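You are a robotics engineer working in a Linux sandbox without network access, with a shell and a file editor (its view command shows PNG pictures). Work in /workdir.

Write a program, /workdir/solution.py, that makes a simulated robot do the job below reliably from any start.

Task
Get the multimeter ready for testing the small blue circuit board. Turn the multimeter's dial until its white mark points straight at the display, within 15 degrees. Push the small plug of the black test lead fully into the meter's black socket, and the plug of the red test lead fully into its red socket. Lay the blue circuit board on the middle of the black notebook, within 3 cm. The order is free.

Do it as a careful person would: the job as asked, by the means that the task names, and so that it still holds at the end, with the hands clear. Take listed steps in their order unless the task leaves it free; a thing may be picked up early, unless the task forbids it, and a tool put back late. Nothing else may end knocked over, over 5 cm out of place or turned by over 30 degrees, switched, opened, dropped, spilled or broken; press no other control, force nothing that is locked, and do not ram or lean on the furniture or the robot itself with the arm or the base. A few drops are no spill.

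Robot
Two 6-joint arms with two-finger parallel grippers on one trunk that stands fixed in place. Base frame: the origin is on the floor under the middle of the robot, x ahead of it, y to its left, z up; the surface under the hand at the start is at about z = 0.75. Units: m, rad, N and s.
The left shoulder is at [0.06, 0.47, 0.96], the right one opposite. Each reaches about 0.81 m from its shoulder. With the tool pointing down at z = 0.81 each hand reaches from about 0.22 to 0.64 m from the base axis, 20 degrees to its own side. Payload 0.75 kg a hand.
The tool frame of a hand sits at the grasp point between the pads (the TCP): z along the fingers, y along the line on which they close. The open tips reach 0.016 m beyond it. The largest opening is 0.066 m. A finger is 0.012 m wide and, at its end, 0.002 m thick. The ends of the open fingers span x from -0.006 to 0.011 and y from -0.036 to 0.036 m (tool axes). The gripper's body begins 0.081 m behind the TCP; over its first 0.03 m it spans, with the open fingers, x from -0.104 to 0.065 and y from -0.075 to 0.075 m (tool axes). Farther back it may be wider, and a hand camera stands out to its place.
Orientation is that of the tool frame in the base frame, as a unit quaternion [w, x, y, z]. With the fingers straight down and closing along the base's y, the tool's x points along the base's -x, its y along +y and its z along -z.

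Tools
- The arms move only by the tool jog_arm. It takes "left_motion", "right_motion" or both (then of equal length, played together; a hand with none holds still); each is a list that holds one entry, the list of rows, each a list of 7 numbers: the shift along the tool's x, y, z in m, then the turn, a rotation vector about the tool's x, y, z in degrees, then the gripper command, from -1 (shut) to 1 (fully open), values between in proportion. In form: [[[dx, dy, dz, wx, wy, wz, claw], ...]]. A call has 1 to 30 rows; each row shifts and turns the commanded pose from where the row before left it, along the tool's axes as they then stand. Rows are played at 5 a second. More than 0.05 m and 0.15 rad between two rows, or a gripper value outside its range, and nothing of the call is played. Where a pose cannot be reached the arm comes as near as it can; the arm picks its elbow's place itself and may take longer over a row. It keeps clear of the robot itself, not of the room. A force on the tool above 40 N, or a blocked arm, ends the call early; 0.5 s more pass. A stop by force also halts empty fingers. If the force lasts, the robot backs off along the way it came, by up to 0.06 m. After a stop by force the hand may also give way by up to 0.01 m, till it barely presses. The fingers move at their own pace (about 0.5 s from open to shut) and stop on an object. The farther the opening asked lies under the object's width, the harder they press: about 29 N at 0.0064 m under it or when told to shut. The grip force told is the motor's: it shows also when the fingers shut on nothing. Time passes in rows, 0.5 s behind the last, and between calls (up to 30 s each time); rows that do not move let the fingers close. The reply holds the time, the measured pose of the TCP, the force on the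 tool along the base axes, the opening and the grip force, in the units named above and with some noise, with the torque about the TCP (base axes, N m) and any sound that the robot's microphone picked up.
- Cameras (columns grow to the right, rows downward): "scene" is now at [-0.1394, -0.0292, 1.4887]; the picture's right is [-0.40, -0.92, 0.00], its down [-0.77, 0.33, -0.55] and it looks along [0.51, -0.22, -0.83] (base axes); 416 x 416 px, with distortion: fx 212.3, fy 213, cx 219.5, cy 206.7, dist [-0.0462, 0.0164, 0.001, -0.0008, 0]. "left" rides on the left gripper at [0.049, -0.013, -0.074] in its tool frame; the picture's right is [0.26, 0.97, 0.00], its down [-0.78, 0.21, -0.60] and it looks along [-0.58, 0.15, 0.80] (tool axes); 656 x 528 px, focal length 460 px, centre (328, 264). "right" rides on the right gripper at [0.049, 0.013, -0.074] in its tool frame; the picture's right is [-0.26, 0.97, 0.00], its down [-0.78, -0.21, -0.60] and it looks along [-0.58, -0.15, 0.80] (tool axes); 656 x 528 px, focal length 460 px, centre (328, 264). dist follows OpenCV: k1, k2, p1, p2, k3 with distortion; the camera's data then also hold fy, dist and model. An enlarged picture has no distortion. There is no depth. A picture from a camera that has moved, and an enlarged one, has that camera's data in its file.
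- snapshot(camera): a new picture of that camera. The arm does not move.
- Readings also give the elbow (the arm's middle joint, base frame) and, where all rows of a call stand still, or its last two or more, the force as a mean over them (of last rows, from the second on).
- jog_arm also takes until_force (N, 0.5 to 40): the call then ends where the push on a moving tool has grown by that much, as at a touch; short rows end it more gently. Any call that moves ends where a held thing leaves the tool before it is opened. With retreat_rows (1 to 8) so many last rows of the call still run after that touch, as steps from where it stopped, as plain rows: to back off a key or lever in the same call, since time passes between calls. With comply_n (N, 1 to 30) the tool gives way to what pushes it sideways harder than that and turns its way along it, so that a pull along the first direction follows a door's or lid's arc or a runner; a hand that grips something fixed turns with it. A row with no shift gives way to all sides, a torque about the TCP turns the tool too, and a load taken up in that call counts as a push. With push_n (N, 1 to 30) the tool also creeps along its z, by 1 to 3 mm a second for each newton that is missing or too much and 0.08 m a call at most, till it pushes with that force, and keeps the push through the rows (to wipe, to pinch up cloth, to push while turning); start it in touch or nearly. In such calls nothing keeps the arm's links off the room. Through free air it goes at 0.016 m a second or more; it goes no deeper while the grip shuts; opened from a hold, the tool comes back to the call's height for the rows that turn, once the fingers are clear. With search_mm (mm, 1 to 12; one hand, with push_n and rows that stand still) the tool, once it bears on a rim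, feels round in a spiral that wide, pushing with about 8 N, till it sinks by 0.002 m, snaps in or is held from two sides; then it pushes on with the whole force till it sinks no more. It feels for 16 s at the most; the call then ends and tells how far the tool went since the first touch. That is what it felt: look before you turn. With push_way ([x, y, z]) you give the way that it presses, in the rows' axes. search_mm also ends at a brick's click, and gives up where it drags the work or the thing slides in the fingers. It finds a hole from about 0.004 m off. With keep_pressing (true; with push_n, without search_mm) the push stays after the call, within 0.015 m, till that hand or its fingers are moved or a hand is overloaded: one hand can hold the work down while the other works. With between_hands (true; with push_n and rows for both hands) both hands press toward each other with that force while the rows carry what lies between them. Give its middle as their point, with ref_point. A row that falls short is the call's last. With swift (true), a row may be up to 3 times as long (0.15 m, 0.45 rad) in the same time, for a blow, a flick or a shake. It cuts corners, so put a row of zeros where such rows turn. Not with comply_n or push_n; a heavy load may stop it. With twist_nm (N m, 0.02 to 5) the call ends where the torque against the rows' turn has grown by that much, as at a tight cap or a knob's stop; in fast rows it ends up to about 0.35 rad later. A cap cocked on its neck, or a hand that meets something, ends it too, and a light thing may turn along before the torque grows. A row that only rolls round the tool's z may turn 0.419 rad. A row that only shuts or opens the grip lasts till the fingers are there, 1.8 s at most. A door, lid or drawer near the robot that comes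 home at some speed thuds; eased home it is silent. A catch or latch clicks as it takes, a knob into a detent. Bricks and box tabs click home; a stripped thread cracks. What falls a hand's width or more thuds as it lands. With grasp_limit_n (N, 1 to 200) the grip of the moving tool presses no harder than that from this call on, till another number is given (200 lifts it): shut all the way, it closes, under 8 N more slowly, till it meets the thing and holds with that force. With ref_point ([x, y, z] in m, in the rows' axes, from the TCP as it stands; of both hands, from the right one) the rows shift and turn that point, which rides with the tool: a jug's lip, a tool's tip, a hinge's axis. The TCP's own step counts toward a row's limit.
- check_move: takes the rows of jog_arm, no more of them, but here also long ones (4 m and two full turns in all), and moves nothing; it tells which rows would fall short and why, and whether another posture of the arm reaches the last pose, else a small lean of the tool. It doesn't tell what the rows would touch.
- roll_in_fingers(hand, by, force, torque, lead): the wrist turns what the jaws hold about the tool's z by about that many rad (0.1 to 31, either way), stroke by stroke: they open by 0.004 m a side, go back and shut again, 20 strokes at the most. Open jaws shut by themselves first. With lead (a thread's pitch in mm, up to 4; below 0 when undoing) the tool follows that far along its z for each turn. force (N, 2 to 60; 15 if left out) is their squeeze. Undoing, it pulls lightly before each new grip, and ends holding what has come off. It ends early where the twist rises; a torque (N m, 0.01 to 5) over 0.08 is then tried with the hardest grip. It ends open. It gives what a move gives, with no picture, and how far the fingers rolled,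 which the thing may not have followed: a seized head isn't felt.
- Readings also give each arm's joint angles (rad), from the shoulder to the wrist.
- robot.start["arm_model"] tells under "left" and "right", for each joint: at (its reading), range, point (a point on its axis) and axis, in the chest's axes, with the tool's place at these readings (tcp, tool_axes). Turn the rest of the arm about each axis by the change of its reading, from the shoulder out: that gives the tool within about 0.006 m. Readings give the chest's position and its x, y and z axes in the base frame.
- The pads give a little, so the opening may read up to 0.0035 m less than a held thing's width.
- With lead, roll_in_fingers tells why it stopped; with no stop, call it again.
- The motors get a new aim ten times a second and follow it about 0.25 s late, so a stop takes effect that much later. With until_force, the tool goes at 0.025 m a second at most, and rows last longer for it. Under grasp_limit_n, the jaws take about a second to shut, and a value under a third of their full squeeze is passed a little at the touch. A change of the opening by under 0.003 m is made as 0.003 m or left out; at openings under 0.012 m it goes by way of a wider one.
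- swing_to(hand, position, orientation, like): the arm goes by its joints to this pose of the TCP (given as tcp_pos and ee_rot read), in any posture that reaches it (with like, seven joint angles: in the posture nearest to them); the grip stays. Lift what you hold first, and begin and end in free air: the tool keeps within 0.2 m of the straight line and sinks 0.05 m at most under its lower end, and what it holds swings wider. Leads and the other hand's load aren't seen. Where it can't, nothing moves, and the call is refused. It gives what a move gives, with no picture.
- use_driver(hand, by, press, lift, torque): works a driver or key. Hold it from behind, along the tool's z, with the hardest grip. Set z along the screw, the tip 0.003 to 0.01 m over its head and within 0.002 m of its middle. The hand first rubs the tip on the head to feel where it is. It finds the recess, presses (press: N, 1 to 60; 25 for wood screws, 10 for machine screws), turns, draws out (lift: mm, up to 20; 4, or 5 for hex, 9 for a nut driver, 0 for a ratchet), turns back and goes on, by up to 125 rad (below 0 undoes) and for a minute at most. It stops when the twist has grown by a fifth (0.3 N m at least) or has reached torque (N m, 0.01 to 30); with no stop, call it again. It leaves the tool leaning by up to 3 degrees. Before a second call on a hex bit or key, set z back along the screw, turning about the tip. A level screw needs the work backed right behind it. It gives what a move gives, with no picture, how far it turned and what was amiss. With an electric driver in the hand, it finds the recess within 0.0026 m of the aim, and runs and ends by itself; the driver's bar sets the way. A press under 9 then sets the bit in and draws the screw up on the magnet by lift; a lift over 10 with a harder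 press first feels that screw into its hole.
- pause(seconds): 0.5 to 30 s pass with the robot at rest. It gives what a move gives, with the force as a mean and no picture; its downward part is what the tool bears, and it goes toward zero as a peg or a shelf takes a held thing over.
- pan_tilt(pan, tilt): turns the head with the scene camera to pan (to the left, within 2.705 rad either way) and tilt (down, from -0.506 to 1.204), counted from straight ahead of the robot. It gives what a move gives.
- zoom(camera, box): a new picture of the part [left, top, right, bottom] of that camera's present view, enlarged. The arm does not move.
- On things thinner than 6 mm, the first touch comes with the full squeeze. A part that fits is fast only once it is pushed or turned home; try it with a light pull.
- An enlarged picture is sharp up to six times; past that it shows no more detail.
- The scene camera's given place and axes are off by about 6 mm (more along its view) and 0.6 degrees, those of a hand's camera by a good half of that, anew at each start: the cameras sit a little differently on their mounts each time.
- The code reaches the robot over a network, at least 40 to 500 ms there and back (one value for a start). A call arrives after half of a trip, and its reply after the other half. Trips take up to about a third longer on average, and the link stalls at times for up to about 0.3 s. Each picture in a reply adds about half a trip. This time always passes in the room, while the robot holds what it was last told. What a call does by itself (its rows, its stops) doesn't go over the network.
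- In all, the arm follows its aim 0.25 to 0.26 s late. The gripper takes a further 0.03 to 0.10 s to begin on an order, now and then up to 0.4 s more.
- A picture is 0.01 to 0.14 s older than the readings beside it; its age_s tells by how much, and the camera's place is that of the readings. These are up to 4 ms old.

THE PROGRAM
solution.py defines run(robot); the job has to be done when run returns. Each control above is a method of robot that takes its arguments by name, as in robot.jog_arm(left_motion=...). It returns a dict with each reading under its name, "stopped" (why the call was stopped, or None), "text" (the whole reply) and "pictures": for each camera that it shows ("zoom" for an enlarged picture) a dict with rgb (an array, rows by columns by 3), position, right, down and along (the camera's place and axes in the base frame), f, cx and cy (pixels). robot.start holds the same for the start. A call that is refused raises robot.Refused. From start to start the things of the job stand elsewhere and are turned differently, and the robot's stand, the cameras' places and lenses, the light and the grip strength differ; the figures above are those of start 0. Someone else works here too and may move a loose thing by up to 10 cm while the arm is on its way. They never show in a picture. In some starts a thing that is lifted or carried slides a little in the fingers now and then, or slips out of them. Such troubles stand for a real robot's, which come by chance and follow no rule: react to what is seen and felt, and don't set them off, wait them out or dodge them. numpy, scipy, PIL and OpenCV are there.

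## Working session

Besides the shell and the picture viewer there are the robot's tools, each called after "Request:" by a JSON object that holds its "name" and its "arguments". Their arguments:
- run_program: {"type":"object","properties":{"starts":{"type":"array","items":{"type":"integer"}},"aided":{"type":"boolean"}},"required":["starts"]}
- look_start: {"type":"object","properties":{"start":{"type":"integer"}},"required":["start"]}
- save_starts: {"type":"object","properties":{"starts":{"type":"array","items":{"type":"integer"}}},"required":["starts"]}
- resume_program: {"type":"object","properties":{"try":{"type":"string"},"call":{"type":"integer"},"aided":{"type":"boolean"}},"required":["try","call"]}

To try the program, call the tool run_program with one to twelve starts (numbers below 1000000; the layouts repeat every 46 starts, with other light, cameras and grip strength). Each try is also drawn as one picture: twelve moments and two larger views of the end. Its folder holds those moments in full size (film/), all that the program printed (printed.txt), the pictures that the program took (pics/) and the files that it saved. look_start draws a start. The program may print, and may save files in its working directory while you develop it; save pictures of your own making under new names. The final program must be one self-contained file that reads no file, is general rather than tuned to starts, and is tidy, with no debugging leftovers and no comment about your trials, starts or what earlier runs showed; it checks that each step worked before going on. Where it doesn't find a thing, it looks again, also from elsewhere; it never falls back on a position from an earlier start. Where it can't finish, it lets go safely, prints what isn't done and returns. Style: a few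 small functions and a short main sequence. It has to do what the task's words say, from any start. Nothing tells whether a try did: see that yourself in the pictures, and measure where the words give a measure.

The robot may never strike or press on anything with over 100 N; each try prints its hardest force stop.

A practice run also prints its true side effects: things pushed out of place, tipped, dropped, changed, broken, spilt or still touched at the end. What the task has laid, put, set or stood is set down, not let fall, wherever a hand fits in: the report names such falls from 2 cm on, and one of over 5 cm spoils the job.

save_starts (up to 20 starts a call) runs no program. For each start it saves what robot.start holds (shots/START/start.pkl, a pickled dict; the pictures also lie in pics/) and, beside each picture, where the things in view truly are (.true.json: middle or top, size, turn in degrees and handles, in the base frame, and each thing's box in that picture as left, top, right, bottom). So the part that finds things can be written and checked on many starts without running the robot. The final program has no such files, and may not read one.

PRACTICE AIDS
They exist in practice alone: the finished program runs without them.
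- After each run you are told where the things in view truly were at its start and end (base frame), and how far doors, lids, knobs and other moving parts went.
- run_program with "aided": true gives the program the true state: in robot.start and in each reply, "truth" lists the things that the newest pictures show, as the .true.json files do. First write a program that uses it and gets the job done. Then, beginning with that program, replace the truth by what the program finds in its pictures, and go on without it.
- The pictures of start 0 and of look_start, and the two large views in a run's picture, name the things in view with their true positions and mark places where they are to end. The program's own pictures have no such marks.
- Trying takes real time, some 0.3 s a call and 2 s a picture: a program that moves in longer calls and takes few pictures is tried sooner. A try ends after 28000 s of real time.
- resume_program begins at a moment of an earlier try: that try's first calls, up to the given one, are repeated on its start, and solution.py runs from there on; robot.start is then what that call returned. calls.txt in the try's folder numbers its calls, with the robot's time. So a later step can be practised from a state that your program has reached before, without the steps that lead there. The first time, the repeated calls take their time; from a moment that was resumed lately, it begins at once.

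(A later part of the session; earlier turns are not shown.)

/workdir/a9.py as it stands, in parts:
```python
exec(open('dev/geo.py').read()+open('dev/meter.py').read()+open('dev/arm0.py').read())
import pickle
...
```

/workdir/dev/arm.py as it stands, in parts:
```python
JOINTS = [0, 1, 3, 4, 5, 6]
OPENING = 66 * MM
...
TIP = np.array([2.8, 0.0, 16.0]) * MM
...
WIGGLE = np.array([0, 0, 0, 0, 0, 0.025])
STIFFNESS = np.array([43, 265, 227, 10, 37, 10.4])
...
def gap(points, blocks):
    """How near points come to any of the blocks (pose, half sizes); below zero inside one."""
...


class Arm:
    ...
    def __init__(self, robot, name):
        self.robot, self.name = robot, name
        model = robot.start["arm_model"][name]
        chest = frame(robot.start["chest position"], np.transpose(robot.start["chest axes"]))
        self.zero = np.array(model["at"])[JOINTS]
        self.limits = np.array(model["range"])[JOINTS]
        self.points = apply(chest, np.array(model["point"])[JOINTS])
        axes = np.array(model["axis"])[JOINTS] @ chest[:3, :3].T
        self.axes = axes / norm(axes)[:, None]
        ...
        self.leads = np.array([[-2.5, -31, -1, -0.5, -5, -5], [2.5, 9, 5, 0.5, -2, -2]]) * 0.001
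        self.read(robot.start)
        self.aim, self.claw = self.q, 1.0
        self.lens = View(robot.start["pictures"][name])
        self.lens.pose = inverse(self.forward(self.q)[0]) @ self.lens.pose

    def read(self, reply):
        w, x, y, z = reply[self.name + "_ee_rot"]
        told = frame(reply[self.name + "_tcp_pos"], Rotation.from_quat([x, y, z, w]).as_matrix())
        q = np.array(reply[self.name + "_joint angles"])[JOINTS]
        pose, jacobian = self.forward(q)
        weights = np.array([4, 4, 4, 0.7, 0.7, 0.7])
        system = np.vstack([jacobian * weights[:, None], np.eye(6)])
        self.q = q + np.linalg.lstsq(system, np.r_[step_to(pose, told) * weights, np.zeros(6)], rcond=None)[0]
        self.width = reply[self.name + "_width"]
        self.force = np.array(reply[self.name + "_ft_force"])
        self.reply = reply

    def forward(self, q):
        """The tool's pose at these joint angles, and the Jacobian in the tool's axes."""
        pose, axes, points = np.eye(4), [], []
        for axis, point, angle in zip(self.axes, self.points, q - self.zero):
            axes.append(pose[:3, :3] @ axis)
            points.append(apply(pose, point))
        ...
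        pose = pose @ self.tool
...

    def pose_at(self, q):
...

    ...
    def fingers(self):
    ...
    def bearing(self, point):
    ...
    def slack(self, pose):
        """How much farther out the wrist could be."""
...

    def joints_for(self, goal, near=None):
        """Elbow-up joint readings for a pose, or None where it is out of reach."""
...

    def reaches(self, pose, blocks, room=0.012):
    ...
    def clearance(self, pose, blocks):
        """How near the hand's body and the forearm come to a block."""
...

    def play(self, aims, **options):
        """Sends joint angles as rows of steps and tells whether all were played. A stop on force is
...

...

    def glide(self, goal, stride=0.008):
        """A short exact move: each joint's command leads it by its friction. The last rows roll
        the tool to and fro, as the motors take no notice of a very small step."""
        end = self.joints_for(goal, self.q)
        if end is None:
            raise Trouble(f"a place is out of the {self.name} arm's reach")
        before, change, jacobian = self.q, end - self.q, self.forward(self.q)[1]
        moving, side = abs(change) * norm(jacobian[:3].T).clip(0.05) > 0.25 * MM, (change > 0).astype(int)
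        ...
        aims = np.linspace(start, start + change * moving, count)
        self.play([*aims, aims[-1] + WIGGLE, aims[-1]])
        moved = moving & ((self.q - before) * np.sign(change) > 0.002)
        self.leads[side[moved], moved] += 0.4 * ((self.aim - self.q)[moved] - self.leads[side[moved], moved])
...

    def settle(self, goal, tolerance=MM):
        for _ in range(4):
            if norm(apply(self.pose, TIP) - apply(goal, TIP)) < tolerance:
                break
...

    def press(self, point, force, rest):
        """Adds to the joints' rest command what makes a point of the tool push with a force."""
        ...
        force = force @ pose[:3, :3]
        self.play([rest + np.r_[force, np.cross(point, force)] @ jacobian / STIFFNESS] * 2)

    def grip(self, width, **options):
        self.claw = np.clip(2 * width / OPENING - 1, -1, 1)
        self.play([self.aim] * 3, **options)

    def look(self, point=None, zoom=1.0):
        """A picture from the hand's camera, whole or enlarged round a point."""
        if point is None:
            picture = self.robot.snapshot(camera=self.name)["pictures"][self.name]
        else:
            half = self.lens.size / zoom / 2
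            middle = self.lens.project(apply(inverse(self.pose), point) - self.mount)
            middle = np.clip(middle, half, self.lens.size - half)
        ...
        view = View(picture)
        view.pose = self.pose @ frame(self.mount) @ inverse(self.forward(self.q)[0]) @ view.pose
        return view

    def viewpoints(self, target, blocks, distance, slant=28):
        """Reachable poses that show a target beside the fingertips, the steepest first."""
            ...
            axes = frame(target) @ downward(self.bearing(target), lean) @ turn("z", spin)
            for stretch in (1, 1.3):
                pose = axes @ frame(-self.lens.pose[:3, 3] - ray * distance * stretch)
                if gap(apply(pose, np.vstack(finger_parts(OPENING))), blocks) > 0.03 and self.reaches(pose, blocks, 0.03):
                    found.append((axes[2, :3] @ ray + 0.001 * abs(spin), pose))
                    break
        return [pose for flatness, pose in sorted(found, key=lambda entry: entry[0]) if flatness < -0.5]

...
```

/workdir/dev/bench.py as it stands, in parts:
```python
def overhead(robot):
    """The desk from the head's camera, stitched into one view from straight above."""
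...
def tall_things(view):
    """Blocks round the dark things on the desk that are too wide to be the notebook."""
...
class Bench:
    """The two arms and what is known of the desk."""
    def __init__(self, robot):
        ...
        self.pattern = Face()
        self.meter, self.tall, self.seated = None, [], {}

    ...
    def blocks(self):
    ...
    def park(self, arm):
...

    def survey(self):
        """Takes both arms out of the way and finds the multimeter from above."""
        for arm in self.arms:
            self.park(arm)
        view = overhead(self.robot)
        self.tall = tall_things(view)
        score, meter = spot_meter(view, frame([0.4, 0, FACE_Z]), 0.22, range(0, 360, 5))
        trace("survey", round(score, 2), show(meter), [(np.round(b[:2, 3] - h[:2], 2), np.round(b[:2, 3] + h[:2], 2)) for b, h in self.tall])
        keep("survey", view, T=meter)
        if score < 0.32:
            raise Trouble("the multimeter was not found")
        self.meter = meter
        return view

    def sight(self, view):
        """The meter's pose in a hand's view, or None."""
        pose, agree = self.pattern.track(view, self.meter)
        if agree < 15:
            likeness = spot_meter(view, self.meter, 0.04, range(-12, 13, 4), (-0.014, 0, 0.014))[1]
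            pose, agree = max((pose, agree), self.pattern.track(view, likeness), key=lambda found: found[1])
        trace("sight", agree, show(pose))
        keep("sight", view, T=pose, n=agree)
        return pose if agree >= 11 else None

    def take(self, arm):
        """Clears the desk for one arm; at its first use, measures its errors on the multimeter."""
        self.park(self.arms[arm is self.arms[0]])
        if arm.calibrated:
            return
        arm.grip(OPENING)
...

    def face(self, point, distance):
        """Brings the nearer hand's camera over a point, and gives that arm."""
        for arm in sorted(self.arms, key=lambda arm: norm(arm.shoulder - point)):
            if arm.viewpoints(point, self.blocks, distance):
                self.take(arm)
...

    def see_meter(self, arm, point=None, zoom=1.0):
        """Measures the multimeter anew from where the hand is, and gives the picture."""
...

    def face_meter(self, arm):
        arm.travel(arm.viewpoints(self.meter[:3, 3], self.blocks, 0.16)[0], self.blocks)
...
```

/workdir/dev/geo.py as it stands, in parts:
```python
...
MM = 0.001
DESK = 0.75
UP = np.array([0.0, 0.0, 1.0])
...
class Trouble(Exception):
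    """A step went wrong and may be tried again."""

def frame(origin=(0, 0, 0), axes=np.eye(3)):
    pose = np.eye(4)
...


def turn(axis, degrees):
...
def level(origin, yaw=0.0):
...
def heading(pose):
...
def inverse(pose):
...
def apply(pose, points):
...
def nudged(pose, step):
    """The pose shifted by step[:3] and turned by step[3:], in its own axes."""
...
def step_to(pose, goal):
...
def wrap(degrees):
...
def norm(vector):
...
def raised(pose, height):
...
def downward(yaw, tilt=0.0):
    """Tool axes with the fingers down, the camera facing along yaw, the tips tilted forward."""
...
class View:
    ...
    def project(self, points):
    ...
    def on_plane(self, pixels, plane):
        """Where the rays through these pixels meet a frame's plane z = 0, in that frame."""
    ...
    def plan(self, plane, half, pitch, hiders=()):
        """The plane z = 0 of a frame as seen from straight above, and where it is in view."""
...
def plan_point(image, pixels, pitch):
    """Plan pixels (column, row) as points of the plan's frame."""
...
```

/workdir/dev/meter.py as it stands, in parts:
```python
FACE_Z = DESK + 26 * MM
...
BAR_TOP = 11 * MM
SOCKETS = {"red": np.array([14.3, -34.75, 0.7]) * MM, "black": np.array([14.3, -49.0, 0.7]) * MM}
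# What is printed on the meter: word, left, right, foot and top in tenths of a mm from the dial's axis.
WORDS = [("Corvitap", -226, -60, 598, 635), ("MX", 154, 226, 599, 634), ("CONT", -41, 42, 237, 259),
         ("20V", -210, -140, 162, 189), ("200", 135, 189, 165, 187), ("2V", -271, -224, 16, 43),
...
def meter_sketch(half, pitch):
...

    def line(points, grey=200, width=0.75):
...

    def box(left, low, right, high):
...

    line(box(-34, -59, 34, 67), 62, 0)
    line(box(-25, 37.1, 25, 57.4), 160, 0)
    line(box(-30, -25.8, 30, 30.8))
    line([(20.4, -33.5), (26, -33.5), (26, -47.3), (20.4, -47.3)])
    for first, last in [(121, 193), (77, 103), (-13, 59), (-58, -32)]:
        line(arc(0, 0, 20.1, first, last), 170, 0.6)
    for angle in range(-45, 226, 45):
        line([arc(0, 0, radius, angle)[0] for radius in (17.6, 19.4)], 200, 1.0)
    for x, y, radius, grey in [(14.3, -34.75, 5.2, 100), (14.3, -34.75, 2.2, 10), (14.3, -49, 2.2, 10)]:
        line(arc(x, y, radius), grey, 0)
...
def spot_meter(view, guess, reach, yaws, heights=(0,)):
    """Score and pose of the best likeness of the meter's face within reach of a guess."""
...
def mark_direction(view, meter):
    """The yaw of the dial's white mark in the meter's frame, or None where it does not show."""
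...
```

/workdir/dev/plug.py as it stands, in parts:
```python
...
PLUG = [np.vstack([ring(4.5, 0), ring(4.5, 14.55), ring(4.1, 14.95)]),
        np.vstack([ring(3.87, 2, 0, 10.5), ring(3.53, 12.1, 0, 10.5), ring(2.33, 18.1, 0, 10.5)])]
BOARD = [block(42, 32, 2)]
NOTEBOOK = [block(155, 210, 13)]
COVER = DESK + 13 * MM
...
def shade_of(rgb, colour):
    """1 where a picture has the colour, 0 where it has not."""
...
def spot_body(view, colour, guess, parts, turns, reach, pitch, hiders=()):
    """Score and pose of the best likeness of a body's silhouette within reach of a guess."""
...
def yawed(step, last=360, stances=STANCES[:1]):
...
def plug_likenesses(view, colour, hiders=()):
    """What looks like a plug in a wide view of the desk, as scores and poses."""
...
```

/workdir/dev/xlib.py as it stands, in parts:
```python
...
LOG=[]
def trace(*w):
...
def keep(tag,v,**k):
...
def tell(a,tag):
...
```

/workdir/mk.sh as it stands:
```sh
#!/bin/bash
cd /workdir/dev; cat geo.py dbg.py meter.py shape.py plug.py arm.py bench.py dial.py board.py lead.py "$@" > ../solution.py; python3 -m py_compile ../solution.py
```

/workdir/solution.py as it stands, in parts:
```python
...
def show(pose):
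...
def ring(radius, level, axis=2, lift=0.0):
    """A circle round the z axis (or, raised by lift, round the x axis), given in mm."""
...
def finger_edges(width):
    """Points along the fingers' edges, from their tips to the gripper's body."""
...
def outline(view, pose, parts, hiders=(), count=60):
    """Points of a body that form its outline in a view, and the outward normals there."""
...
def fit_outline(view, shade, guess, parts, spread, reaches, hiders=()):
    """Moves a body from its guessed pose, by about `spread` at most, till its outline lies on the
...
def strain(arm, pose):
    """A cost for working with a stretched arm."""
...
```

View /workdir/pics/m.png

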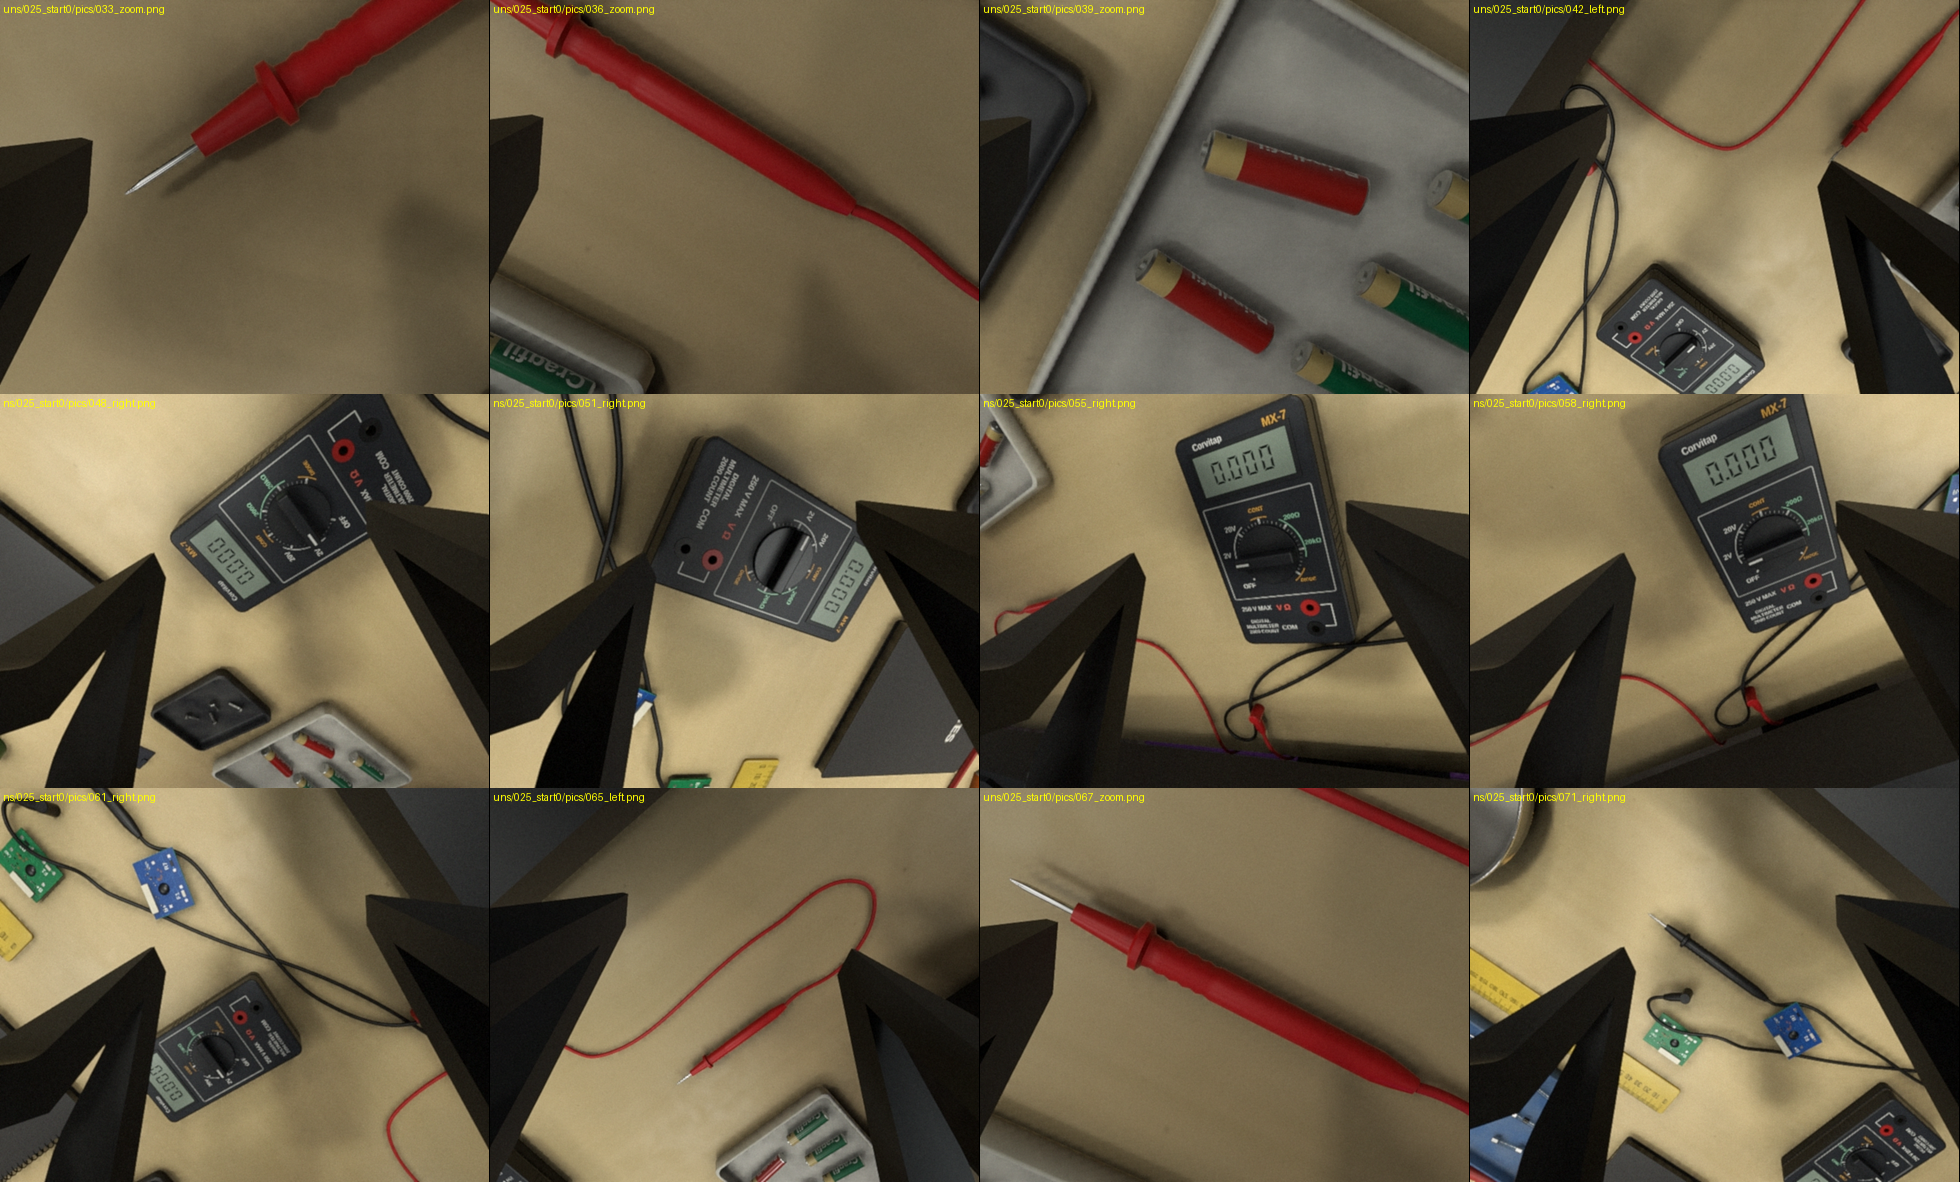

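```bash
cd /workdir && cp -r dev dev_025 && python3 - <<'E'
import re
s=open('dev/meter.py').read()
W=eval(re.search(r'WORDS = (\[.*?\)\])\n',s,re.S).group(1))
W=[(w,*[round(0.98*v) for v in r]) for w,*r in W]
rows=[];line='WORDS = ['
for w in W:
    t='("%s", %d, %d, %d, %d), '%w
    if len(line+t)>118: rows.append(line.rstrip());line=' '*9
    line+=t
rows.append(line[:-2]+']')
s=re.sub(r'WORDS = \[.*?\)\]\n','\n'.join(rows)+'\n',s,flags=re.S)
s=s.replace('[14.3, -34.75, 0.7]','[14, -34, 0.7]').replace('[14.3, -49.0, 0.7]','[14, -48, 0.7]')
s=s.replace('box(-34, -59, 34, 67)','box(-33.3, -57.8, 33.3, 65.7)').replace('box(-25, 37.1, 25, 57.4)','box(-24.5, 36.4, 24.5, 56.3)').replace('box(-30, -25.8, 30, 30.8)','box(-29.4, -25.3, 29.4, 30.2)')
s=s.replace('[(20.4, -33.5), (26, -33.5), (26, -47.3), (20.4, -47.3)]','[(20, -32.8), (25.5, -32.8), (25.5, -46.4), (20, -46.4)]').replace('20.1, first','19.7, first').replace('(17.6, 19.4)','(17.2, 19)')
s=s.replace('[(14.3, -34.75, 5.2, 100), (14.3, -34.75, 2.2, 10), (14.3, -49, 2.2, 10)]','[(14, -34, 5.1, 100), (14, -34, 2.2, 10), (14, -48, 2.2, 10)]')
open('dev/meter.py','w').write(s)

s=open('dev/arm.py').read()
a=s.index("    def read(self");b=s.index("    def forward(")
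s=s[:a]+'''    def read(self, reply):
        w, x, y, z = reply[self.name + "_ee_rot"]
        self.q = np.array(reply[self.name + "_joint angles"])[JOINTS]
        self.refine(frame(reply[self.name + "_tcp_pos"], Rotation.from_quat([x, y, z, w]).as_matrix()))
        self.width = reply[self.name + "_width"]
        self.snapped |= "snap" in reply.get("text", "")
        self.reply = reply
        self.force = np.array(reply[self.name + "_ft_force"])  # dbg

    def refine(self, told):
        """Brings the measured joint angles into line with a reading of the tool's pose."""
        pose, jacobian = self.forward(self.q)
        weights = np.array([4, 4, 4, 0.7, 0.7, 0.7]) * 3
        system = np.vstack([jacobian * weights[:, None], np.eye(6)])
        self.q = self.q + np.linalg.lstsq(system, np.r_[step_to(pose, told) * weights, np.zeros(6)], rcond=None)[0]

'''+s[b:]
s=s.replace("        self.read(robot.start)\n        self.aim, self.claw = self.q, 1.0\n","        self.claw, self.snapped = 1.0, False\n        self.read(robot.start)\n        self.aim = self.q\n")
a=s.index("    def play(self");b=s.index("    def glide(")
s=s[:a]+'''    def play(self, aims):
        """Sends joint angles as rows of steps, and tells whether all were played."""
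        rows = []
        for aim in aims:
            step = step_to(self.forward(self.aim)[0], self.forward(aim)[0])
            for part in np.linspace(self.aim, aim, int(max(norm(step[:3]) / 0.04, norm(step[3:]) / 0.135)) + 2)[1:]:
                step = step_to(self.forward(self.aim)[0], self.forward(part)[0])
                rows.append([*step[:3].tolist(), *np.degrees(step[3:]).tolist(), float(self.claw)])
                self.aim = part
        for first in range(0, len(rows), 30):
            self.read(self.robot.jog_arm(**{self.name + "_motion": [rows[first:first + 30]]}))
            if self.reply["stopped"]:
                trace("STOP", self.name, self.force, round(self.slack(self.pose), 3), self.reply["stopped"])
                self.aim = self.q
                return False
        return True

    def move(self, aims):
        """A stop is trouble, except near the end with a stretched arm, whose friction reads as a force."""
        if not self.play(aims):
            if self.slack(self.pose) > 0.07 or norm(self.pose[:3, 3] - self.pose_at(aims[-1])[:3, 3]) > 0.03:
                raise Trouble(f"the {self.name} arm was stopped: {self.reply['stopped']}")

    def solve(self, goal, near=None):
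        q = self.joints_for(goal, near)
        if q is None:
            raise Trouble(f"a place is out of the {self.name} arm's reach")
        return q

    def between(self, start, end):
        """Joint angles from one set to another, with the tool on a straight line where it can be."""
        places = np.linspace(self.pose_at(start)[:3, 3], self.pose_at(end)[:3, 3], 11)
        path = np.linspace(start, end, 11)
        straight = [self.joints_for(frame(place, self.pose_at(q)[:3, :3]), q) for q, place in zip(path, places)]
        return list(path if any(q is None for q in straight) else straight)[1:]

    def lifted(self, q, height):
        """Joint angles with the tool raised to a height: straight up, or else by the shoulder alone."""
        pose = self.pose_at(q)
        rise = max(height - pose[2, 3], 0)
        straight = self.joints_for(raised(pose, rise), q)
        return q - np.eye(6)[1] * rise / norm((pose[:3, 3] - self.shoulder)[:2]) if straight is None else straight

    def follow(self, path, pace=1.0):
        """Runs along a path through free air and comes to rest."""
        path = np.vstack([self.aim, path + self.leads.mean(0)])
        poses = [self.forward(q)[0] for q in path]
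        steps = np.array([step_to(a, b) for a, b in zip(poses, poses[1:])])
        lengths = np.max([norm(steps[:, :3]) / 0.035, norm(steps[:, 3:]) / 0.13,
                          abs(np.diff(path, axis=0)[:, :3]).max(1) / 0.07], 0)
        stations = np.r_[0, np.cumsum(lengths)] / pace
        rows = np.linspace(0, stations[-1], int(stations[-1]) + 2)[1:]
        self.move([*np.column_stack([np.interp(rows, stations, angles) for angles in path.T]), *[path[-1]] * 3])

    def travel(self, goal, blocks, pace=1.0):
        """Goes to a pose by the lowest way that keeps the hand and what it holds off the blocks."""
        end, below = self.solve(goal), np.vstack([finger_edges(self.width), TIP + [0, 0, 0.01]])
        for height in DESK + np.array([0.06, 0.09, 0.13, 0.2]):
            up, over = self.lifted(self.q, height), self.lifted(end, height)
            across = self.between(up, over)
            poses = [self.pose_at(q) for q in across[:-1]]
            if min(min(self.clearance(pose, blocks), gap(apply(pose, below), blocks)) for pose in poses) > 12 * MM:
                break
        trace("  travel", self.name, round(height, 2), show(goal))
        self.follow(self.between(self.q, up) + across + self.between(over, end), pace)

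    def rise(self, height):
        self.follow(self.between(self.q, self.lifted(self.q, self.pose[2, 3] + height + 8 * MM)), 0.4)

'''+s[b:]
s=s.replace('''        end = self.joints_for(goal, self.q)
        if end is None:
            raise Trouble(f"a place is out of the {self.name} arm's reach")
        before, change, jacobian = self.q, end - self.q, self.forward(self.q)[1]''','''        before, change, jacobian = self.q, self.solve(goal, self.q) - self.q, self.forward(self.q)[1]''')
s=s.replace("self.play([*aims, aims[-1] + WIGGLE, aims[-1]])","self.move([*aims, aims[-1] + WIGGLE, aims[-1]])")
s=s.replace("moved = moving & ((self.q - before) * np.sign(change) > 0.002)","moved = moving & ((self.q - before) * np.sign(change) > 0.002) & (self.reply[\"stopped\"] is None)")
s=s.replace("if norm(apply(self.pose, TIP) - apply(goal, TIP)) < tolerance:","if norm((apply(self.pose, TIP) - apply(goal, TIP)) * [1, 1, 0.6]) < tolerance:")
s=s.replace('''        self.play([rest + np.r_[force, np.cross(point, force)] @ jacobian / STIFFNESS] * 2)''','''        return self.play([rest + np.r_[force, np.cross(point, force)] @ jacobian / STIFFNESS] * 2)

    def relax(self):
        self.play([self.q + self.leads.mean(0)] * 2)''')
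s=s.replace("def grip(self, width, **options):","def grip(self, width):").replace("self.play([self.aim] * 3, **options)","self.play([self.aim] * 3)")
s=s.replace('''        view.pose = self.pose @ frame(self.mount) @ inverse(self.forward(self.q)[0]) @ view.pose
''','''        self.refine(view.pose @ inverse(self.lens.pose))
        view.pose = self.pose @ frame(self.mount) @ self.lens.pose
''')
s=s.replace("for stretch in (1, 1.3):","for stretch in (1, 1.3, 1.6):").replace("found.append((axes[2, :3] @ ray + 0.001 * abs(spin), pose))","found.append((axes[2, :3] @ ray + 0.001 * abs(spin) + self.strain(pose) / 5 + (stretch - 1) / 5, pose))").replace("if flatness < -0.5]","if flatness < -0.4]")
s=s.replace('''    def joints_for(''','''    def strain(self, pose):
        """A cost for working with a stretched arm."""
        return max(1 - self.slack(pose) / 0.08, 0) ** 2

    def joints_for(''')
open('dev/arm.py','w').write(s)

s=open('dev/bench.py').read()
a=s.index("    def survey(");b=s.index("    def sight(")
s=s[:a]+'''    def survey(self):
        """Takes both arms out of the way and looks at the desk from above."""
        for arm in self.arms:
            self.park(arm)
        self.desk = overhead(self.robot)
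        self.tall = tall_things(self.desk)
        keep("survey", self.desk)
        return self.desk

    def views(self):
        """Pictures of the desk with what hides it: from the head, then from the hands along the near edge."""
        yield self.survey(), ()
        for y in (0.04, 0.13, 0.22, 0.31, -0.04, -0.13, -0.22, -0.31):
            arm = self.face(np.array([0.23, y, DESK]), 0.24, 18)
            yield arm.look(), arm.fingers

    def find_meter(self):
        self.meter = None
        for view, _ in self.views():
            score, meter = spot_meter(view, frame([0.4, 0, FACE_Z]), 0.22, range(0, 360, 5))
            trace("meter", round(score, 2), show(meter), [(np.round(b[:2, 3] - h[:2], 2), np.round(b[:2, 3] + h[:2], 2)) for b, h in self.tall])
            if score > 0.32:
                self.meter = meter
                return
        raise Trouble("the multimeter was not found")

'''+s[b:]
s=s.replace("if arm.calibrated:\n","if arm.calibrated or self.meter is None:\n")
s=s.replace("def face(self, point, distance):","def face(self, point, distance, slant=28):").replace("arm.viewpoints(point, self.blocks, distance)","arm.viewpoints(point, self.blocks, distance, slant)")
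s=s.replace("self.meter, self.tall, self.seated = None, [], {}","self.desk, self.meter, self.tall, self.seated = None, None, [], {}")
a=s.index("    def face_meter(")
s=s[:a]+'''    def free_places(self):
        """Points of the desk before the robot with nothing near them."""
        plane = frame([0.35, 0, DESK])
        image, seen = self.desk.plan(plane, (0.15, 0.25), 2 * MM)
        colour = np.log(image + 20) - np.median(np.log(image + 20), (0, 1))
        bare = seen & (colour.mean(-1) > -0.5) & (np.ptp(colour, axis=-1) < 0.25)
        room = cv2.distanceTransform(np.uint8(bare), cv2.DIST_L2, 3) * 2 * MM
        return [apply(plane, plan_point(image, (column, row), 2 * MM))
                for column, row in product(range(35, 121, 15), range(20, 231, 15)) if room[row, column] > 0.02]
'''
open('dev/bench.py','w').write(s)
E
cat > dev/held.py <<'E'


def edge_field(rgb, scale):
    """Strength and doubled direction of a picture's edges, faint ones too; scale in pixels a mm."""
    smooth = cv2.GaussianBlur(np.sqrt(rgb + 4), (0, 0), 0.1 * scale)
    down, right = np.gradient(smooth * scale, axis=(0, 1))
    field = np.sum((right + 1j * down) ** 2, -1)
    field /= cv2.GaussianBlur(abs(field), (0, 0), 0.3 * scale) + 1.0
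    return np.float32(np.dstack([field.real, field.imag]))


def fit_edges(view, guess, layers, spread):
    """Searches round a guess for the pose at which a body's outlines lie best along edges. Each
    layer is a list of parts and what may hide them. Gives the pose and the mean edge strength."""
    scale = MM * view.f / norm(guess[:3, 3] - view.pose[:3, 3])
    field, random = edge_field(view.rgb, scale), np.random.default_rng(0)
    mean, cover = np.zeros(6), np.diag(np.square(spread))
    for blur in np.geomspace(0.4, 0.05, 9):
        outlines = [outline(view, nudged(guess, mean), *layer) for layer in layers]
        points, normals = (np.vstack(each) for each in zip(*outlines))
        if len(points) < 30:
            return guess, 0.0
        doubled = np.column_stack([normals[:, 0] ** 2 - normals[:, 1] ** 2, 2 * normals[:, 0] * normals[:, 1]])
        steps = random.multivariate_normal(mean, cover, 3000)
        moved = points @ Rotation.from_rotvec(-steps[:, 3:]).as_matrix() + steps[:, None, :3]
        pixels = np.float32(view.project(apply(guess, moved)))
        found = cv2.remap(cv2.GaussianBlur(field, (0, 0), blur * scale), pixels, None, cv2.INTER_LINEAR)
        scores = np.mean(np.sum(found * doubled, -1), 1)
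        best = steps[np.argsort(0.004 * norm(steps / spread) ** 2 - scores)[:60]]
        mean, cover = best.mean(0), 1.5 * np.cov(best.T)
    return nudged(guess, mean), scores.max()


PIN = np.vstack([ring(1.9, 0), ring(1.9, -11)])
CAP = [ring(4.1, 14.95), ring(4.5, 14.55)]


def fit_plug(view, guess, parts, hiders, spread):
    """A plug's pose by its outline and its cap's rims, whatever lies behind it."""
    middle = np.array([0, 0, 11 * MM])
    layers = [([part - middle for part in parts], hiders)] + [([rim - middle], ()) for rim in CAP]
    pose, score = fit_edges(view, guess @ frame(middle), layers, np.array(spread))
    return pose @ frame(-middle), score
E
cat > dev/dial.py <<'E'


def dial_grips(bench, arm, mark):
    """Costs and poses that hold the dial's bar and can roll it to the display."""
    roll = np.radians(wrap(mark - 90)) * arm.sense
    bar = bench.meter @ level([0, 0, 5 * MM], mark)
    for lean, flip in product(range(0, 30, 4), (0, 180)):
        outward = arm.bearing(bar[:3, 3])
        pose = frame(bar[:3, 3]) @ downward(outward, lean) @ turn("z", outward - heading(bar) + flip)
        pose = pose @ frame([0, 0, -TIP[2]])
        turned = pose @ turn("z", mark - 90)
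        if all(arm.reaches(each, bench.blocks) for each in (raised(pose, 0.025), pose, turned)):
            first, last = arm.joints_for(pose)[5], arm.joints_for(turned)[5]
            if abs(last - first - roll) < 0.1:
                yield lean / 10 + 3 * arm.strain(pose) + abs(first + last) / 20, pose


def turn_dial(bench):
    """True where the dial's mark is seen to point at the display; else turns it there."""
    arm = bench.face(bench.meter[:3, 3], 0.16)
    mark = mark_direction(bench.see_meter(arm), bench.meter)
    if mark is None:
        raise Trouble("the dial's mark does not show")
    if abs(mark - 90) < 8:
        return True
    pose, = cheapest(dial_grips(bench, arm, mark), "the dial is out of reach")
    on_meter = inverse(bench.meter) @ pose
    arm.travel(raised(pose, 0.025), bench.blocks)
    bench.see_meter(arm)
    arm.grip(0.022)
    arm.settle(bench.meter @ on_meter)
    arm.grip(0)
    tell(arm, "dial shut")
    if arm.width > 3 * MM:
        arm.move(np.linspace(arm.aim, arm.aim + np.eye(6)[5] * np.radians(wrap(mark - 90)) * arm.sense, 21))
    arm.release(0.022)
    return False
E
cat > dev/board.py <<'E'


def find_notebook(bench):
    score, notebook = spot_body(bench.desk, "dark", frame([0.55, 0, DESK]), NOTEBOOK, yawed(4, 180), 0.28, 3 * MM)
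    trace("notebook", round(score, 2), show(notebook))
    if score < 0.6:
        raise Trouble("the notebook was not found")
    return notebook


def find_board(bench):
    """The blue board, on the desk or on the notebook, and the middle of the notebook's cover."""
    for view, hiders in bench.views():
        score, board = spot_body(view, "blue", frame([0.45, 0, DESK]), BOARD, yawed(10, 180), 0.35, 1.5 * MM, hiders)
        trace("board", round(score, 2), show(board))
        if score > 0.4:
            notebook = find_notebook(bench)
            if gap(board[:3, 3], [(notebook, NOTEBOOK[0].max(0))]) < 0:
                board[:3, 3] = view.on_plane(view.project(board[:3, 3]), frame(COVER * UP)) + COVER * UP
            return board, np.r_[notebook[:2, 3], COVER]
    raise Trouble("the blue board was not found")


def see_board(arm, guess, reach):
    view = arm.look()
    score, board = spot_body(view, "blue", guess, BOARD, yawed(4, 180), reach, 0.7 * MM, arm.fingers)
    trace("see board", round(score, 2), show(board))
    keep("board", view, P=board, parts="BOARD")
    if score < 0.45:
        raise Trouble("the blue board is not where it was seen")
    return board, view


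def pinch(place, yaw, tilt):
    """The tool's pose with the lowest corner of the fingertips at the height of a place."""
    return frame(place + 5 * MM * np.sin(np.radians(abs(tilt))) * UP) @ downward(yaw, tilt) @ frame(-TIP)


def board_grips(bench, arm, board, view):
    """Costs, poses and widths for taking the board by two edges that nothing lies against."""
    for quarter, tilt, along in product(range(4), (15, 0, 28), (0, -8 * MM, 8 * MM)):
        side, width = board @ turn("z", 90 * quarter) @ frame([along, 0, 0]), (32 * MM, 42 * MM)[quarter % 2]
        pose = pinch(side[:3, 3], heading(side), tilt)
        room = gap(apply(pose, finger_edges(width + 0.012)), bench.blocks[1:])
        if room > 2 * MM and arm.reaches(pose, bench.blocks) and arm.reaches(raised(pose, 0.03), bench.blocks):
            clutter = 0
            for sign in (1, -1):
                image, seen = view.plan(side @ frame([0, sign * (width / 2 + 7 * MM), 0]), (7 * MM, 5 * MM), MM)
                clutter += np.mean(np.where(seen, image[..., 1] < 0.55 * np.percentile(view.rgb[..., 1], 70), 0.2))
            outward = abs(wrap(heading(side) - arm.bearing(side[:3, 3])))
            yield 4 * clutter + abs(tilt - 15) / 50 + outward / 400 + 15 * abs(along) + arm.strain(pose), pose, width


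def board_places(bench, arm, target, held):
    """Costs and poses for laying the held board down at a target."""
    for tilt, aside in product(range(12, 41, 4), (0, -25, 25)):
        pose = pinch(target, arm.bearing(target) + aside, tilt)
        pose = frame((target - apply(pose, held[:3, 3])) * [1, 1, 0]) @ pose
        if arm.reaches(pose, bench.blocks):
            yield tilt / 60 + arm.strain(pose), pose


def lay_board(bench):
    """True where the blue board is seen on the notebook's middle; else lays it there."""
    board, middle = find_board(bench)
    way = middle - board[:3, 3]
    if norm(way[:2]) < 0.02:
        return True
    arm = bench.face(board[:3, 3], 0.17, arms=[min(bench.arms, key=lambda arm: max(norm([middle, board[:3, 3]] - arm.shoulder)))])
    board, view = see_board(arm, board, 0.025)
    pose, width = cheapest(board_grips(bench, arm, board, view), "the blue board is out of reach")
    place, = cheapest(board_places(bench, arm, board[:3, 3] + way, inverse(pose) @ board), "the notebook is out of reach")
    trace("PLAN board", arm.name, show(pose), width, show(place), round(arm.slack(place), 3))
    arm.travel(raised(pose, 0.03), bench.blocks)
    pose = frame(see_board(arm, board, 0.008)[0][:3, 3] - board[:3, 3]) @ pose
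    arm.grip(width + 0.012)
    arm.settle(raised(pose, 0.01), 1.5 * MM)
    arm.glide(raised(pose, -2 * MM))
    arm.grip(0)
    tell(arm, "board shut")
    if abs(arm.width - width) < 5 * MM:
        arm.rise(0.02)
        arm.travel(arm.pose_at(arm.lifted(arm.solve(place), place[2, 3] + 0.022)), bench.blocks, 0.6)
        tell(arm, "board over")
        arm.glide(raised(place, -2 * MM))
        tell(arm, "board laid")
        keep("laid", arm.look())
    arm.release(width + 0.012)
    return False
E
cat > dev/lead.py <<'E'


PLUG_OPENING = 24 * MM
AWAY = {"red": 90, "black": -90}


def plug_grips(bench, plug):
    """Costs, arms and tool poses in the plug's frame for taking it across its lead."""
    for arm, flip, tilt in product(bench.arms, (180, 0), (12, 22, 2, -10, 32, -22)):
        grip = frame([0, 0, 7 * MM]) @ downward(flip, tilt) @ frame(-TIP)
        pose = plug @ grip
        room = gap(apply(pose, finger_edges(PLUG_OPENING)), bench.blocks[1:])
        if room > 2 * MM and arm.reaches(pose, bench.blocks) and arm.reaches(raised(pose, 0.03), bench.blocks):
            yield abs(tilt - 12) / 40 + flip / 900 + max(1 - room / 0.01, 0) + arm.strain(pose), arm, grip


def carry_cost(bench, arm, plug, place, grip):
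    """The cost of taking a plug to a place: least where its lead runs back the way it came."""
    pose = place @ grip
    if not (arm.reaches(pose, bench.blocks) and arm.reaches(raised(pose, 0.025), bench.blocks)):
        return np.inf
    change = np.degrees(arm.joints_for(pose) - arm.solve(plug @ grip)) * arm.sense
    turned = change[0] - change[5] + wrap(heading(place) - heading(plug) - change[0] + change[5])
    trail = apply(inverse(plug), place[:3, 3]) - [0.06, 0, 0]
    return ((turned - np.degrees(np.arctan2(-trail[1], -trail[0]))) / 120) ** 2 + 2 * arm.strain(pose)


def room_beside(other, pose):
    """How near the fingers at a pose come to a seated plug, both in the meter's frame."""
    tips = apply(pose, np.vstack([finger_edges(width) for width in (8 * MM, 14 * MM)]))
    spine = apply(other, np.linspace([0, 0, 0], [18 * MM, 0, 0], 7))
    return norm((tips[tips[:, 2] < 17 * MM, None] - spine)[..., :2]).min(initial=1) - 4.5 * MM


def plug_plans(bench, colour, plug):
    """Costs, arms, grips and places in the meter's frame for taking the plug to its socket."""
    for (cost, arm, grip), swing in product(plug_grips(bench, plug), range(-90, 91, 15)):
        place = level(SOCKETS[colour], AWAY[colour] + swing)
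        room = min([room_beside(other, place @ grip) for other in bench.seated.values()], default=1)
        if room > 0:
            cost += (swing / 150) ** 2 + max(1 - room / (4 * MM), 0)
            yield cost + carry_cost(bench, arm, plug, bench.meter @ place, grip), arm, grip, place


def stopovers(bench, arm, colour, plug, grip):
    """Costs and poses on the bare desk where the plug can be stood and gripped anew."""
    target = (apply(bench.meter, SOCKETS[colour]) + [0.3, 0, DESK]) / 2
    places = [place for place in bench.free_places() if gap(place, bench.blocks[1:]) > 0.04]
    for place in sorted(places, key=lambda place: norm(place - target))[:24:3]:
        cost, yaw = min((carry_cost(bench, arm, plug, level(place, yaw), grip), yaw) for yaw in range(0, 360, 30))
        if cost < np.inf:
            onward = min((plan[0] for plan in plug_plans(bench, colour, level(place, yaw))), default=np.inf)
            yield 2 * cost + min(onward, 10), level(place, yaw)


def see_plug(arm, colour, guess, reach):
    """The pose of a plug on the desk near a guess, or None."""
    middle = apply(guess, [4 * MM, 0, 8 * MM])
    view = arm.look(middle, norm(apply(arm.pose, arm.lens.pose[:3, 3]) - middle) / (0.025 + 1.5 * reach))
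    score, plug = spot_body(view, colour, level([*guess[:2, 3], DESK]), PLUG, yawed(10), reach, 0.5 * MM, arm.fingers)
    plug, fits = fit_outline(view, shade_of(view.rgb, colour), plug, PLUG, [0.003, 0.003, 0.001, 0.07, 0.07, 0.2],
                             np.array([2, 1.2, 0.7, 0.5]) * MM, arm.fingers)
    trace("see plug", colour, round(score, 2), round(fits, 2), show(plug))
    keep("plug", view, P=plug, tool=arm.pose, width=arm.width, colour=colour)
    return plug if score > 0.55 and fits > 0.45 else None


def see_held(arm, held):
    """The plug's pose in the fingers, from the last one."""
    if not 6 * MM < arm.width < 11 * MM:
        raise Trouble("the plug is not in the fingers")
    view = arm.look(apply(arm.pose, TIP), 2.6)
    near = [arm.fingers[int(arm.lens.pose[1, 3] > 0)]]
    plug, score = fit_plug(view, arm.pose @ held, PLUG + [PIN], near, [0.0015, 0.0007, 0.002, 0.02, 0.12, 0.12])
    trace("see held", round(score, 2), np.round(step_to(arm.pose @ held, plug) * [1e3, 1e3, 1e3, 57, 57, 57], 1), arm.width)
    keep("held", view, P=plug, tool=arm.pose, width=arm.width, guess=arm.pose @ held)
    return inverse(arm.pose) @ plug


def find_plug(bench, colour):
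    """Looks from near by at whatever is like the plug, till it is the plug."""
    tried = [np.zeros(3)]
    for view, hiders in bench.views():
        for score, guess in sorted(plug_likenesses(view, colour, hiders), key=lambda entry: -entry[0])[:3]:
            trace("guess", round(score, 2), show(guess))
            if score > 0.5 and norm(tried - guess[:3, 3]).min() > 0.025:
                tried.append(guess[:3, 3])
                plug = see_plug(bench.face(guess[:3, 3], 0.15), colour, guess, 0.025)
                if plug is not None:
                    return level(plug[:3, 3], heading(plug))
    raise Trouble(f"the {colour} plug was not found")


def pick_plug(bench, arm, colour, plug, grip):
    """Takes the plug and lifts it; gives its pose in the fingers."""
    bench.take(arm)
    arm.travel(raised(plug @ grip, 0.03), bench.blocks)
    arm.grip(PLUG_OPENING)
    for height, reach in [(0.012, 0.02), (0, 0.004)]:
        plug = see_plug(arm, colour, plug, reach)
        if plug is None:
            raise Trouble(f"the {colour} plug is not where it was seen")
        arm.settle(raised(level(plug[:3, 3], heading(plug)) @ grip, height), 1.3 * MM)
    held = inverse(arm.pose) @ plug
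    held[1, 3] = 0
    arm.grip(0)
    tell(arm, "plug shut")
    arm.rise(0.025)
    return see_held(arm, held)


def stand_plug(bench, arm, place, held):
    arm.travel(raised(place, 0.02) @ inverse(held), bench.blocks, 0.7)
    held = see_held(arm, held)
    arm.settle(raised(place, 0.006) @ inverse(held), 2 * MM)
    arm.glide(raised(place, -MM) @ inverse(held))
    tell(arm, "plug stood")
    arm.release(PLUG_OPENING)


def push_home(arm, held):
    """Presses the held plug straight down, ever harder, and tells whether it snapped in."""
    rest, arm.snapped = arm.aim, False
    for force in (7, 14, 21, 28, 36, 45):
        pressed = arm.press(held[:3, 3], -force * UP, rest)
        tell(arm, f"press {force} {np.round(apply(arm.pose, held[:3, 3]) * 1e3, 1)}")
        if arm.snapped or not pressed:
            break
    trace("PUSH", force, arm.snapped, arm.force)
    arm.relax()
    return arm.snapped


def seat_plug(bench, arm, place, held):
    """Brings the held plug over its socket and pushes it in. Gives None, or where it will not go
    in, its pose in the fingers."""
    def over(height, shift=0.0):
        return bench.meter @ place @ frame([shift, 0, height]) @ inverse(held)

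    arm.travel(over(0.025), bench.blocks, 0.7)
    held = see_held(arm, held)
    bench.see_meter(arm)
    for shift in np.array([0, 0, 1.5, -1.5]) * MM:
        arm.glide(over(0.011))
        held = see_held(arm, held)
        bench.see_meter(arm)
        tip = apply(inverse(held), TIP)
        if not (abs(tip[0]) < 5 * MM and 3 * MM < tip[2] < 12 * MM and arm.reaches(over(0), bench.blocks, 0.004)):
            break
        arm.settle(over(0.007, shift), 0.7 * MM)
        arm.glide(over(0.0018, shift))
        trace("before push", np.round(step_to(bench.meter @ place, arm.pose @ held)[:3] * 1e3, 1), "socket", np.round(apply(bench.meter, place[:3, 3]) * 1e3, 1))
        home = push_home(arm, held)
        trace("RESULT", arm.name, home, round(arm.slack(arm.pose), 3), [bench.see_meter(arm), np.round(step_to(bench.meter @ place, arm.pose @ see_held(arm, held)) * [1e3, 1e3, 1e3, 57, 57, 57], 1)][1])
        if home:
            arm.release(14 * MM)
            return None
    return held


def plug_is_in(bench, colour):
    """Whether the plug is seen to stand in its socket as it was pushed in."""
    arm = bench.face(apply(bench.meter, [0, -0.02, 0]), 0.16, 22)
    bench.see_meter(arm)
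    place = bench.meter @ bench.seated[colour]
    view = arm.look(apply(place, [0, 0, 8 * MM]), 3.5)
    plug, score = fit_plug(view, place, PLUG, arm.fingers, [0.0005, 0.0005, 0.0005, 0.02, 0.02, 0.1])
    trace("SEATED", colour, round(score, 2), np.round(step_to(place, plug) * [1e3, 1e3, 1e3, 57, 57, 57], 1))
    keep("seated", view, P=plug, tool=arm.pose, width=arm.width)
    return True


def plug_in(bench, colour):
    """True where the plug is seen in its socket; else takes it there, or to a better place."""
    if colour in bench.seated:
        if plug_is_in(bench, colour):
            return True
        del bench.seated[colour]
    plug = find_plug(bench, colour)
    plans = [plan for plan in plug_plans(bench, colour, plug) if plan[0] < 3 + bench.tries]
    grips = [(*grip, None) for grip in plug_grips(bench, plug)]
    arm, grip, place = cheapest(plans or grips, f"the {colour} plug is out of reach")
    trace("PLAN", colour, round(min(p[0] for p in plans or grips), 2), arm.name, "flip", round(heading(grip) + 180) % 360, "tilt", round(-np.degrees(np.arcsin(grip[2, 0]))), "swing", None if place is None else round(wrap(heading(place) - AWAY[colour])))
    held = pick_plug(bench, arm, colour, plug, grip)
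    if place is not None:
        held = seat_plug(bench, arm, place, held)
    if held is None:
        bench.seated[colour] = place
    else:
        stopover, = cheapest([*stopovers(bench, arm, colour, plug, grip), (100, plug)], "")
        trace("STOPOVER", show(stopover))
        stand_plug(bench, arm, stopover, held)
    return False
E
cat > dev/main.py <<'E'


def persist(bench, step, *details):
    """Repeats a step till it sees its work done; after trouble it lets go and looks anew."""
    for bench.tries in range(8):
        try:
            if bench.meter is None:
                bench.find_meter()
            if step(bench, *details):
                return True
        except (Trouble, bench.robot.Refused) as trouble:
            print(f"Trying again: {trouble}.")
            trace("TROUBLE", trouble)
            bench.let_go()
    return False


def run(robot):
    bench = Bench(robot)
    done = {"the dial": persist(bench, turn_dial), "the blue board": persist(bench, lay_board)}
    for colour in sorted(SOCKETS, key=lambda colour: -norm(apply(bench.meter, SOCKETS[colour]))):
        done[f"the {colour} plug"] = persist(bench, plug_in, colour)
    for arm in bench.arms:
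        bench.park(arm)
    print("Not done: " + (", ".join(name for name in done if not done[name]) or "nothing") + ".")
    print('\n'.join(l[:110] for l in LOG if l.startswith(('PLAN','RESULT','PUSH','STOP','SEATED')))[:2500])  # dbg
E
python3 - <<'E'
s=open('/workdir/dev/geo.py').read()
s=s.replace('''def frame(origin''','''def cheapest(options, lack):
    """Of tuples that begin with a cost, the rest of the cheapest."""
    options = sorted(options, key=lambda option: option[0])
    if not options:
        raise Trouble(lack)
    return options[0][1:]


def frame(origin''',1)
open('/workdir/dev/geo.py','w').write(s)
s=open('/workdir/dev/arm.py').read()
s=s.replace('''        self.claw = np.clip(2 * width / OPENING - 1, -1, 1)
        self.play([self.aim] * 3)
''','''        self.claw = np.clip(2 * width / OPENING - 1, -1, 1)
        self.gripped_at = self.pose
        self.play([self.aim] * 3)

    def release(self, width):
        """Opens to a width, draws the fingers up and clear, and opens them fully."""
        self.grip(width)
        self.rise(0.03)
        self.grip(OPENING)
''')
s=s.replace("self.claw, self.snapped = 1.0, False","self.claw, self.gripped_at, self.snapped = 1.0, None, False")
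open('/workdir/dev/arm.py','w').write(s)
s=open('/workdir/dev/bench.py').read()
s=s.replace("def face(self, point, distance, slant=28):","def face(self, point, distance, slant=28, arms=None):").replace("for arm in sorted(self.arms, key=lambda arm: norm(arm.shoulder - point)):","for arm in arms or sorted(self.arms, key=lambda arm: norm(arm.shoulder - point)):")
s=s.replace("self.desk, self.meter, self.tall, self.seated = None, None, [], {}","self.desk, self.meter, self.tall, self.seated, self.tries = None, None, [], {}, 0")
s=s.replace('''    def survey(self):''','''    def let_go(self):
        """Sets down what a hand holds where it was taken, and lifts the hands clear."""
        for arm in self.arms:
            with suppress(Trouble):
                if arm.claw == -1 and arm.width > 3 * MM and norm(arm.pose[:3, 3] - arm.gripped_at[:3, 3]) > 5 * MM:
                    arm.travel(raised(arm.gripped_at, 0.015), self.blocks, 0.7)
                    arm.glide(arm.gripped_at)
            with suppress(Trouble):
                if arm.claw < 1:
                    arm.release(arm.width + 0.01)
        self.meter = None

    def survey(self):''')
open('/workdir/dev/bench.py','w').write(s)
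s=open('/workdir/dev/geo.py').read()
open('/workdir/dev/geo.py','w').write("from contextlib import suppress\n"+s)
E
sed -i 's/plug.py arm.py/plug.py held.py arm.py/' mk.sh; ./mk.sh xlib.py main.py; python3 -m pyflakes solution.py 2>&1 | head
```

```text
python3.13: No module named pyflakes
```

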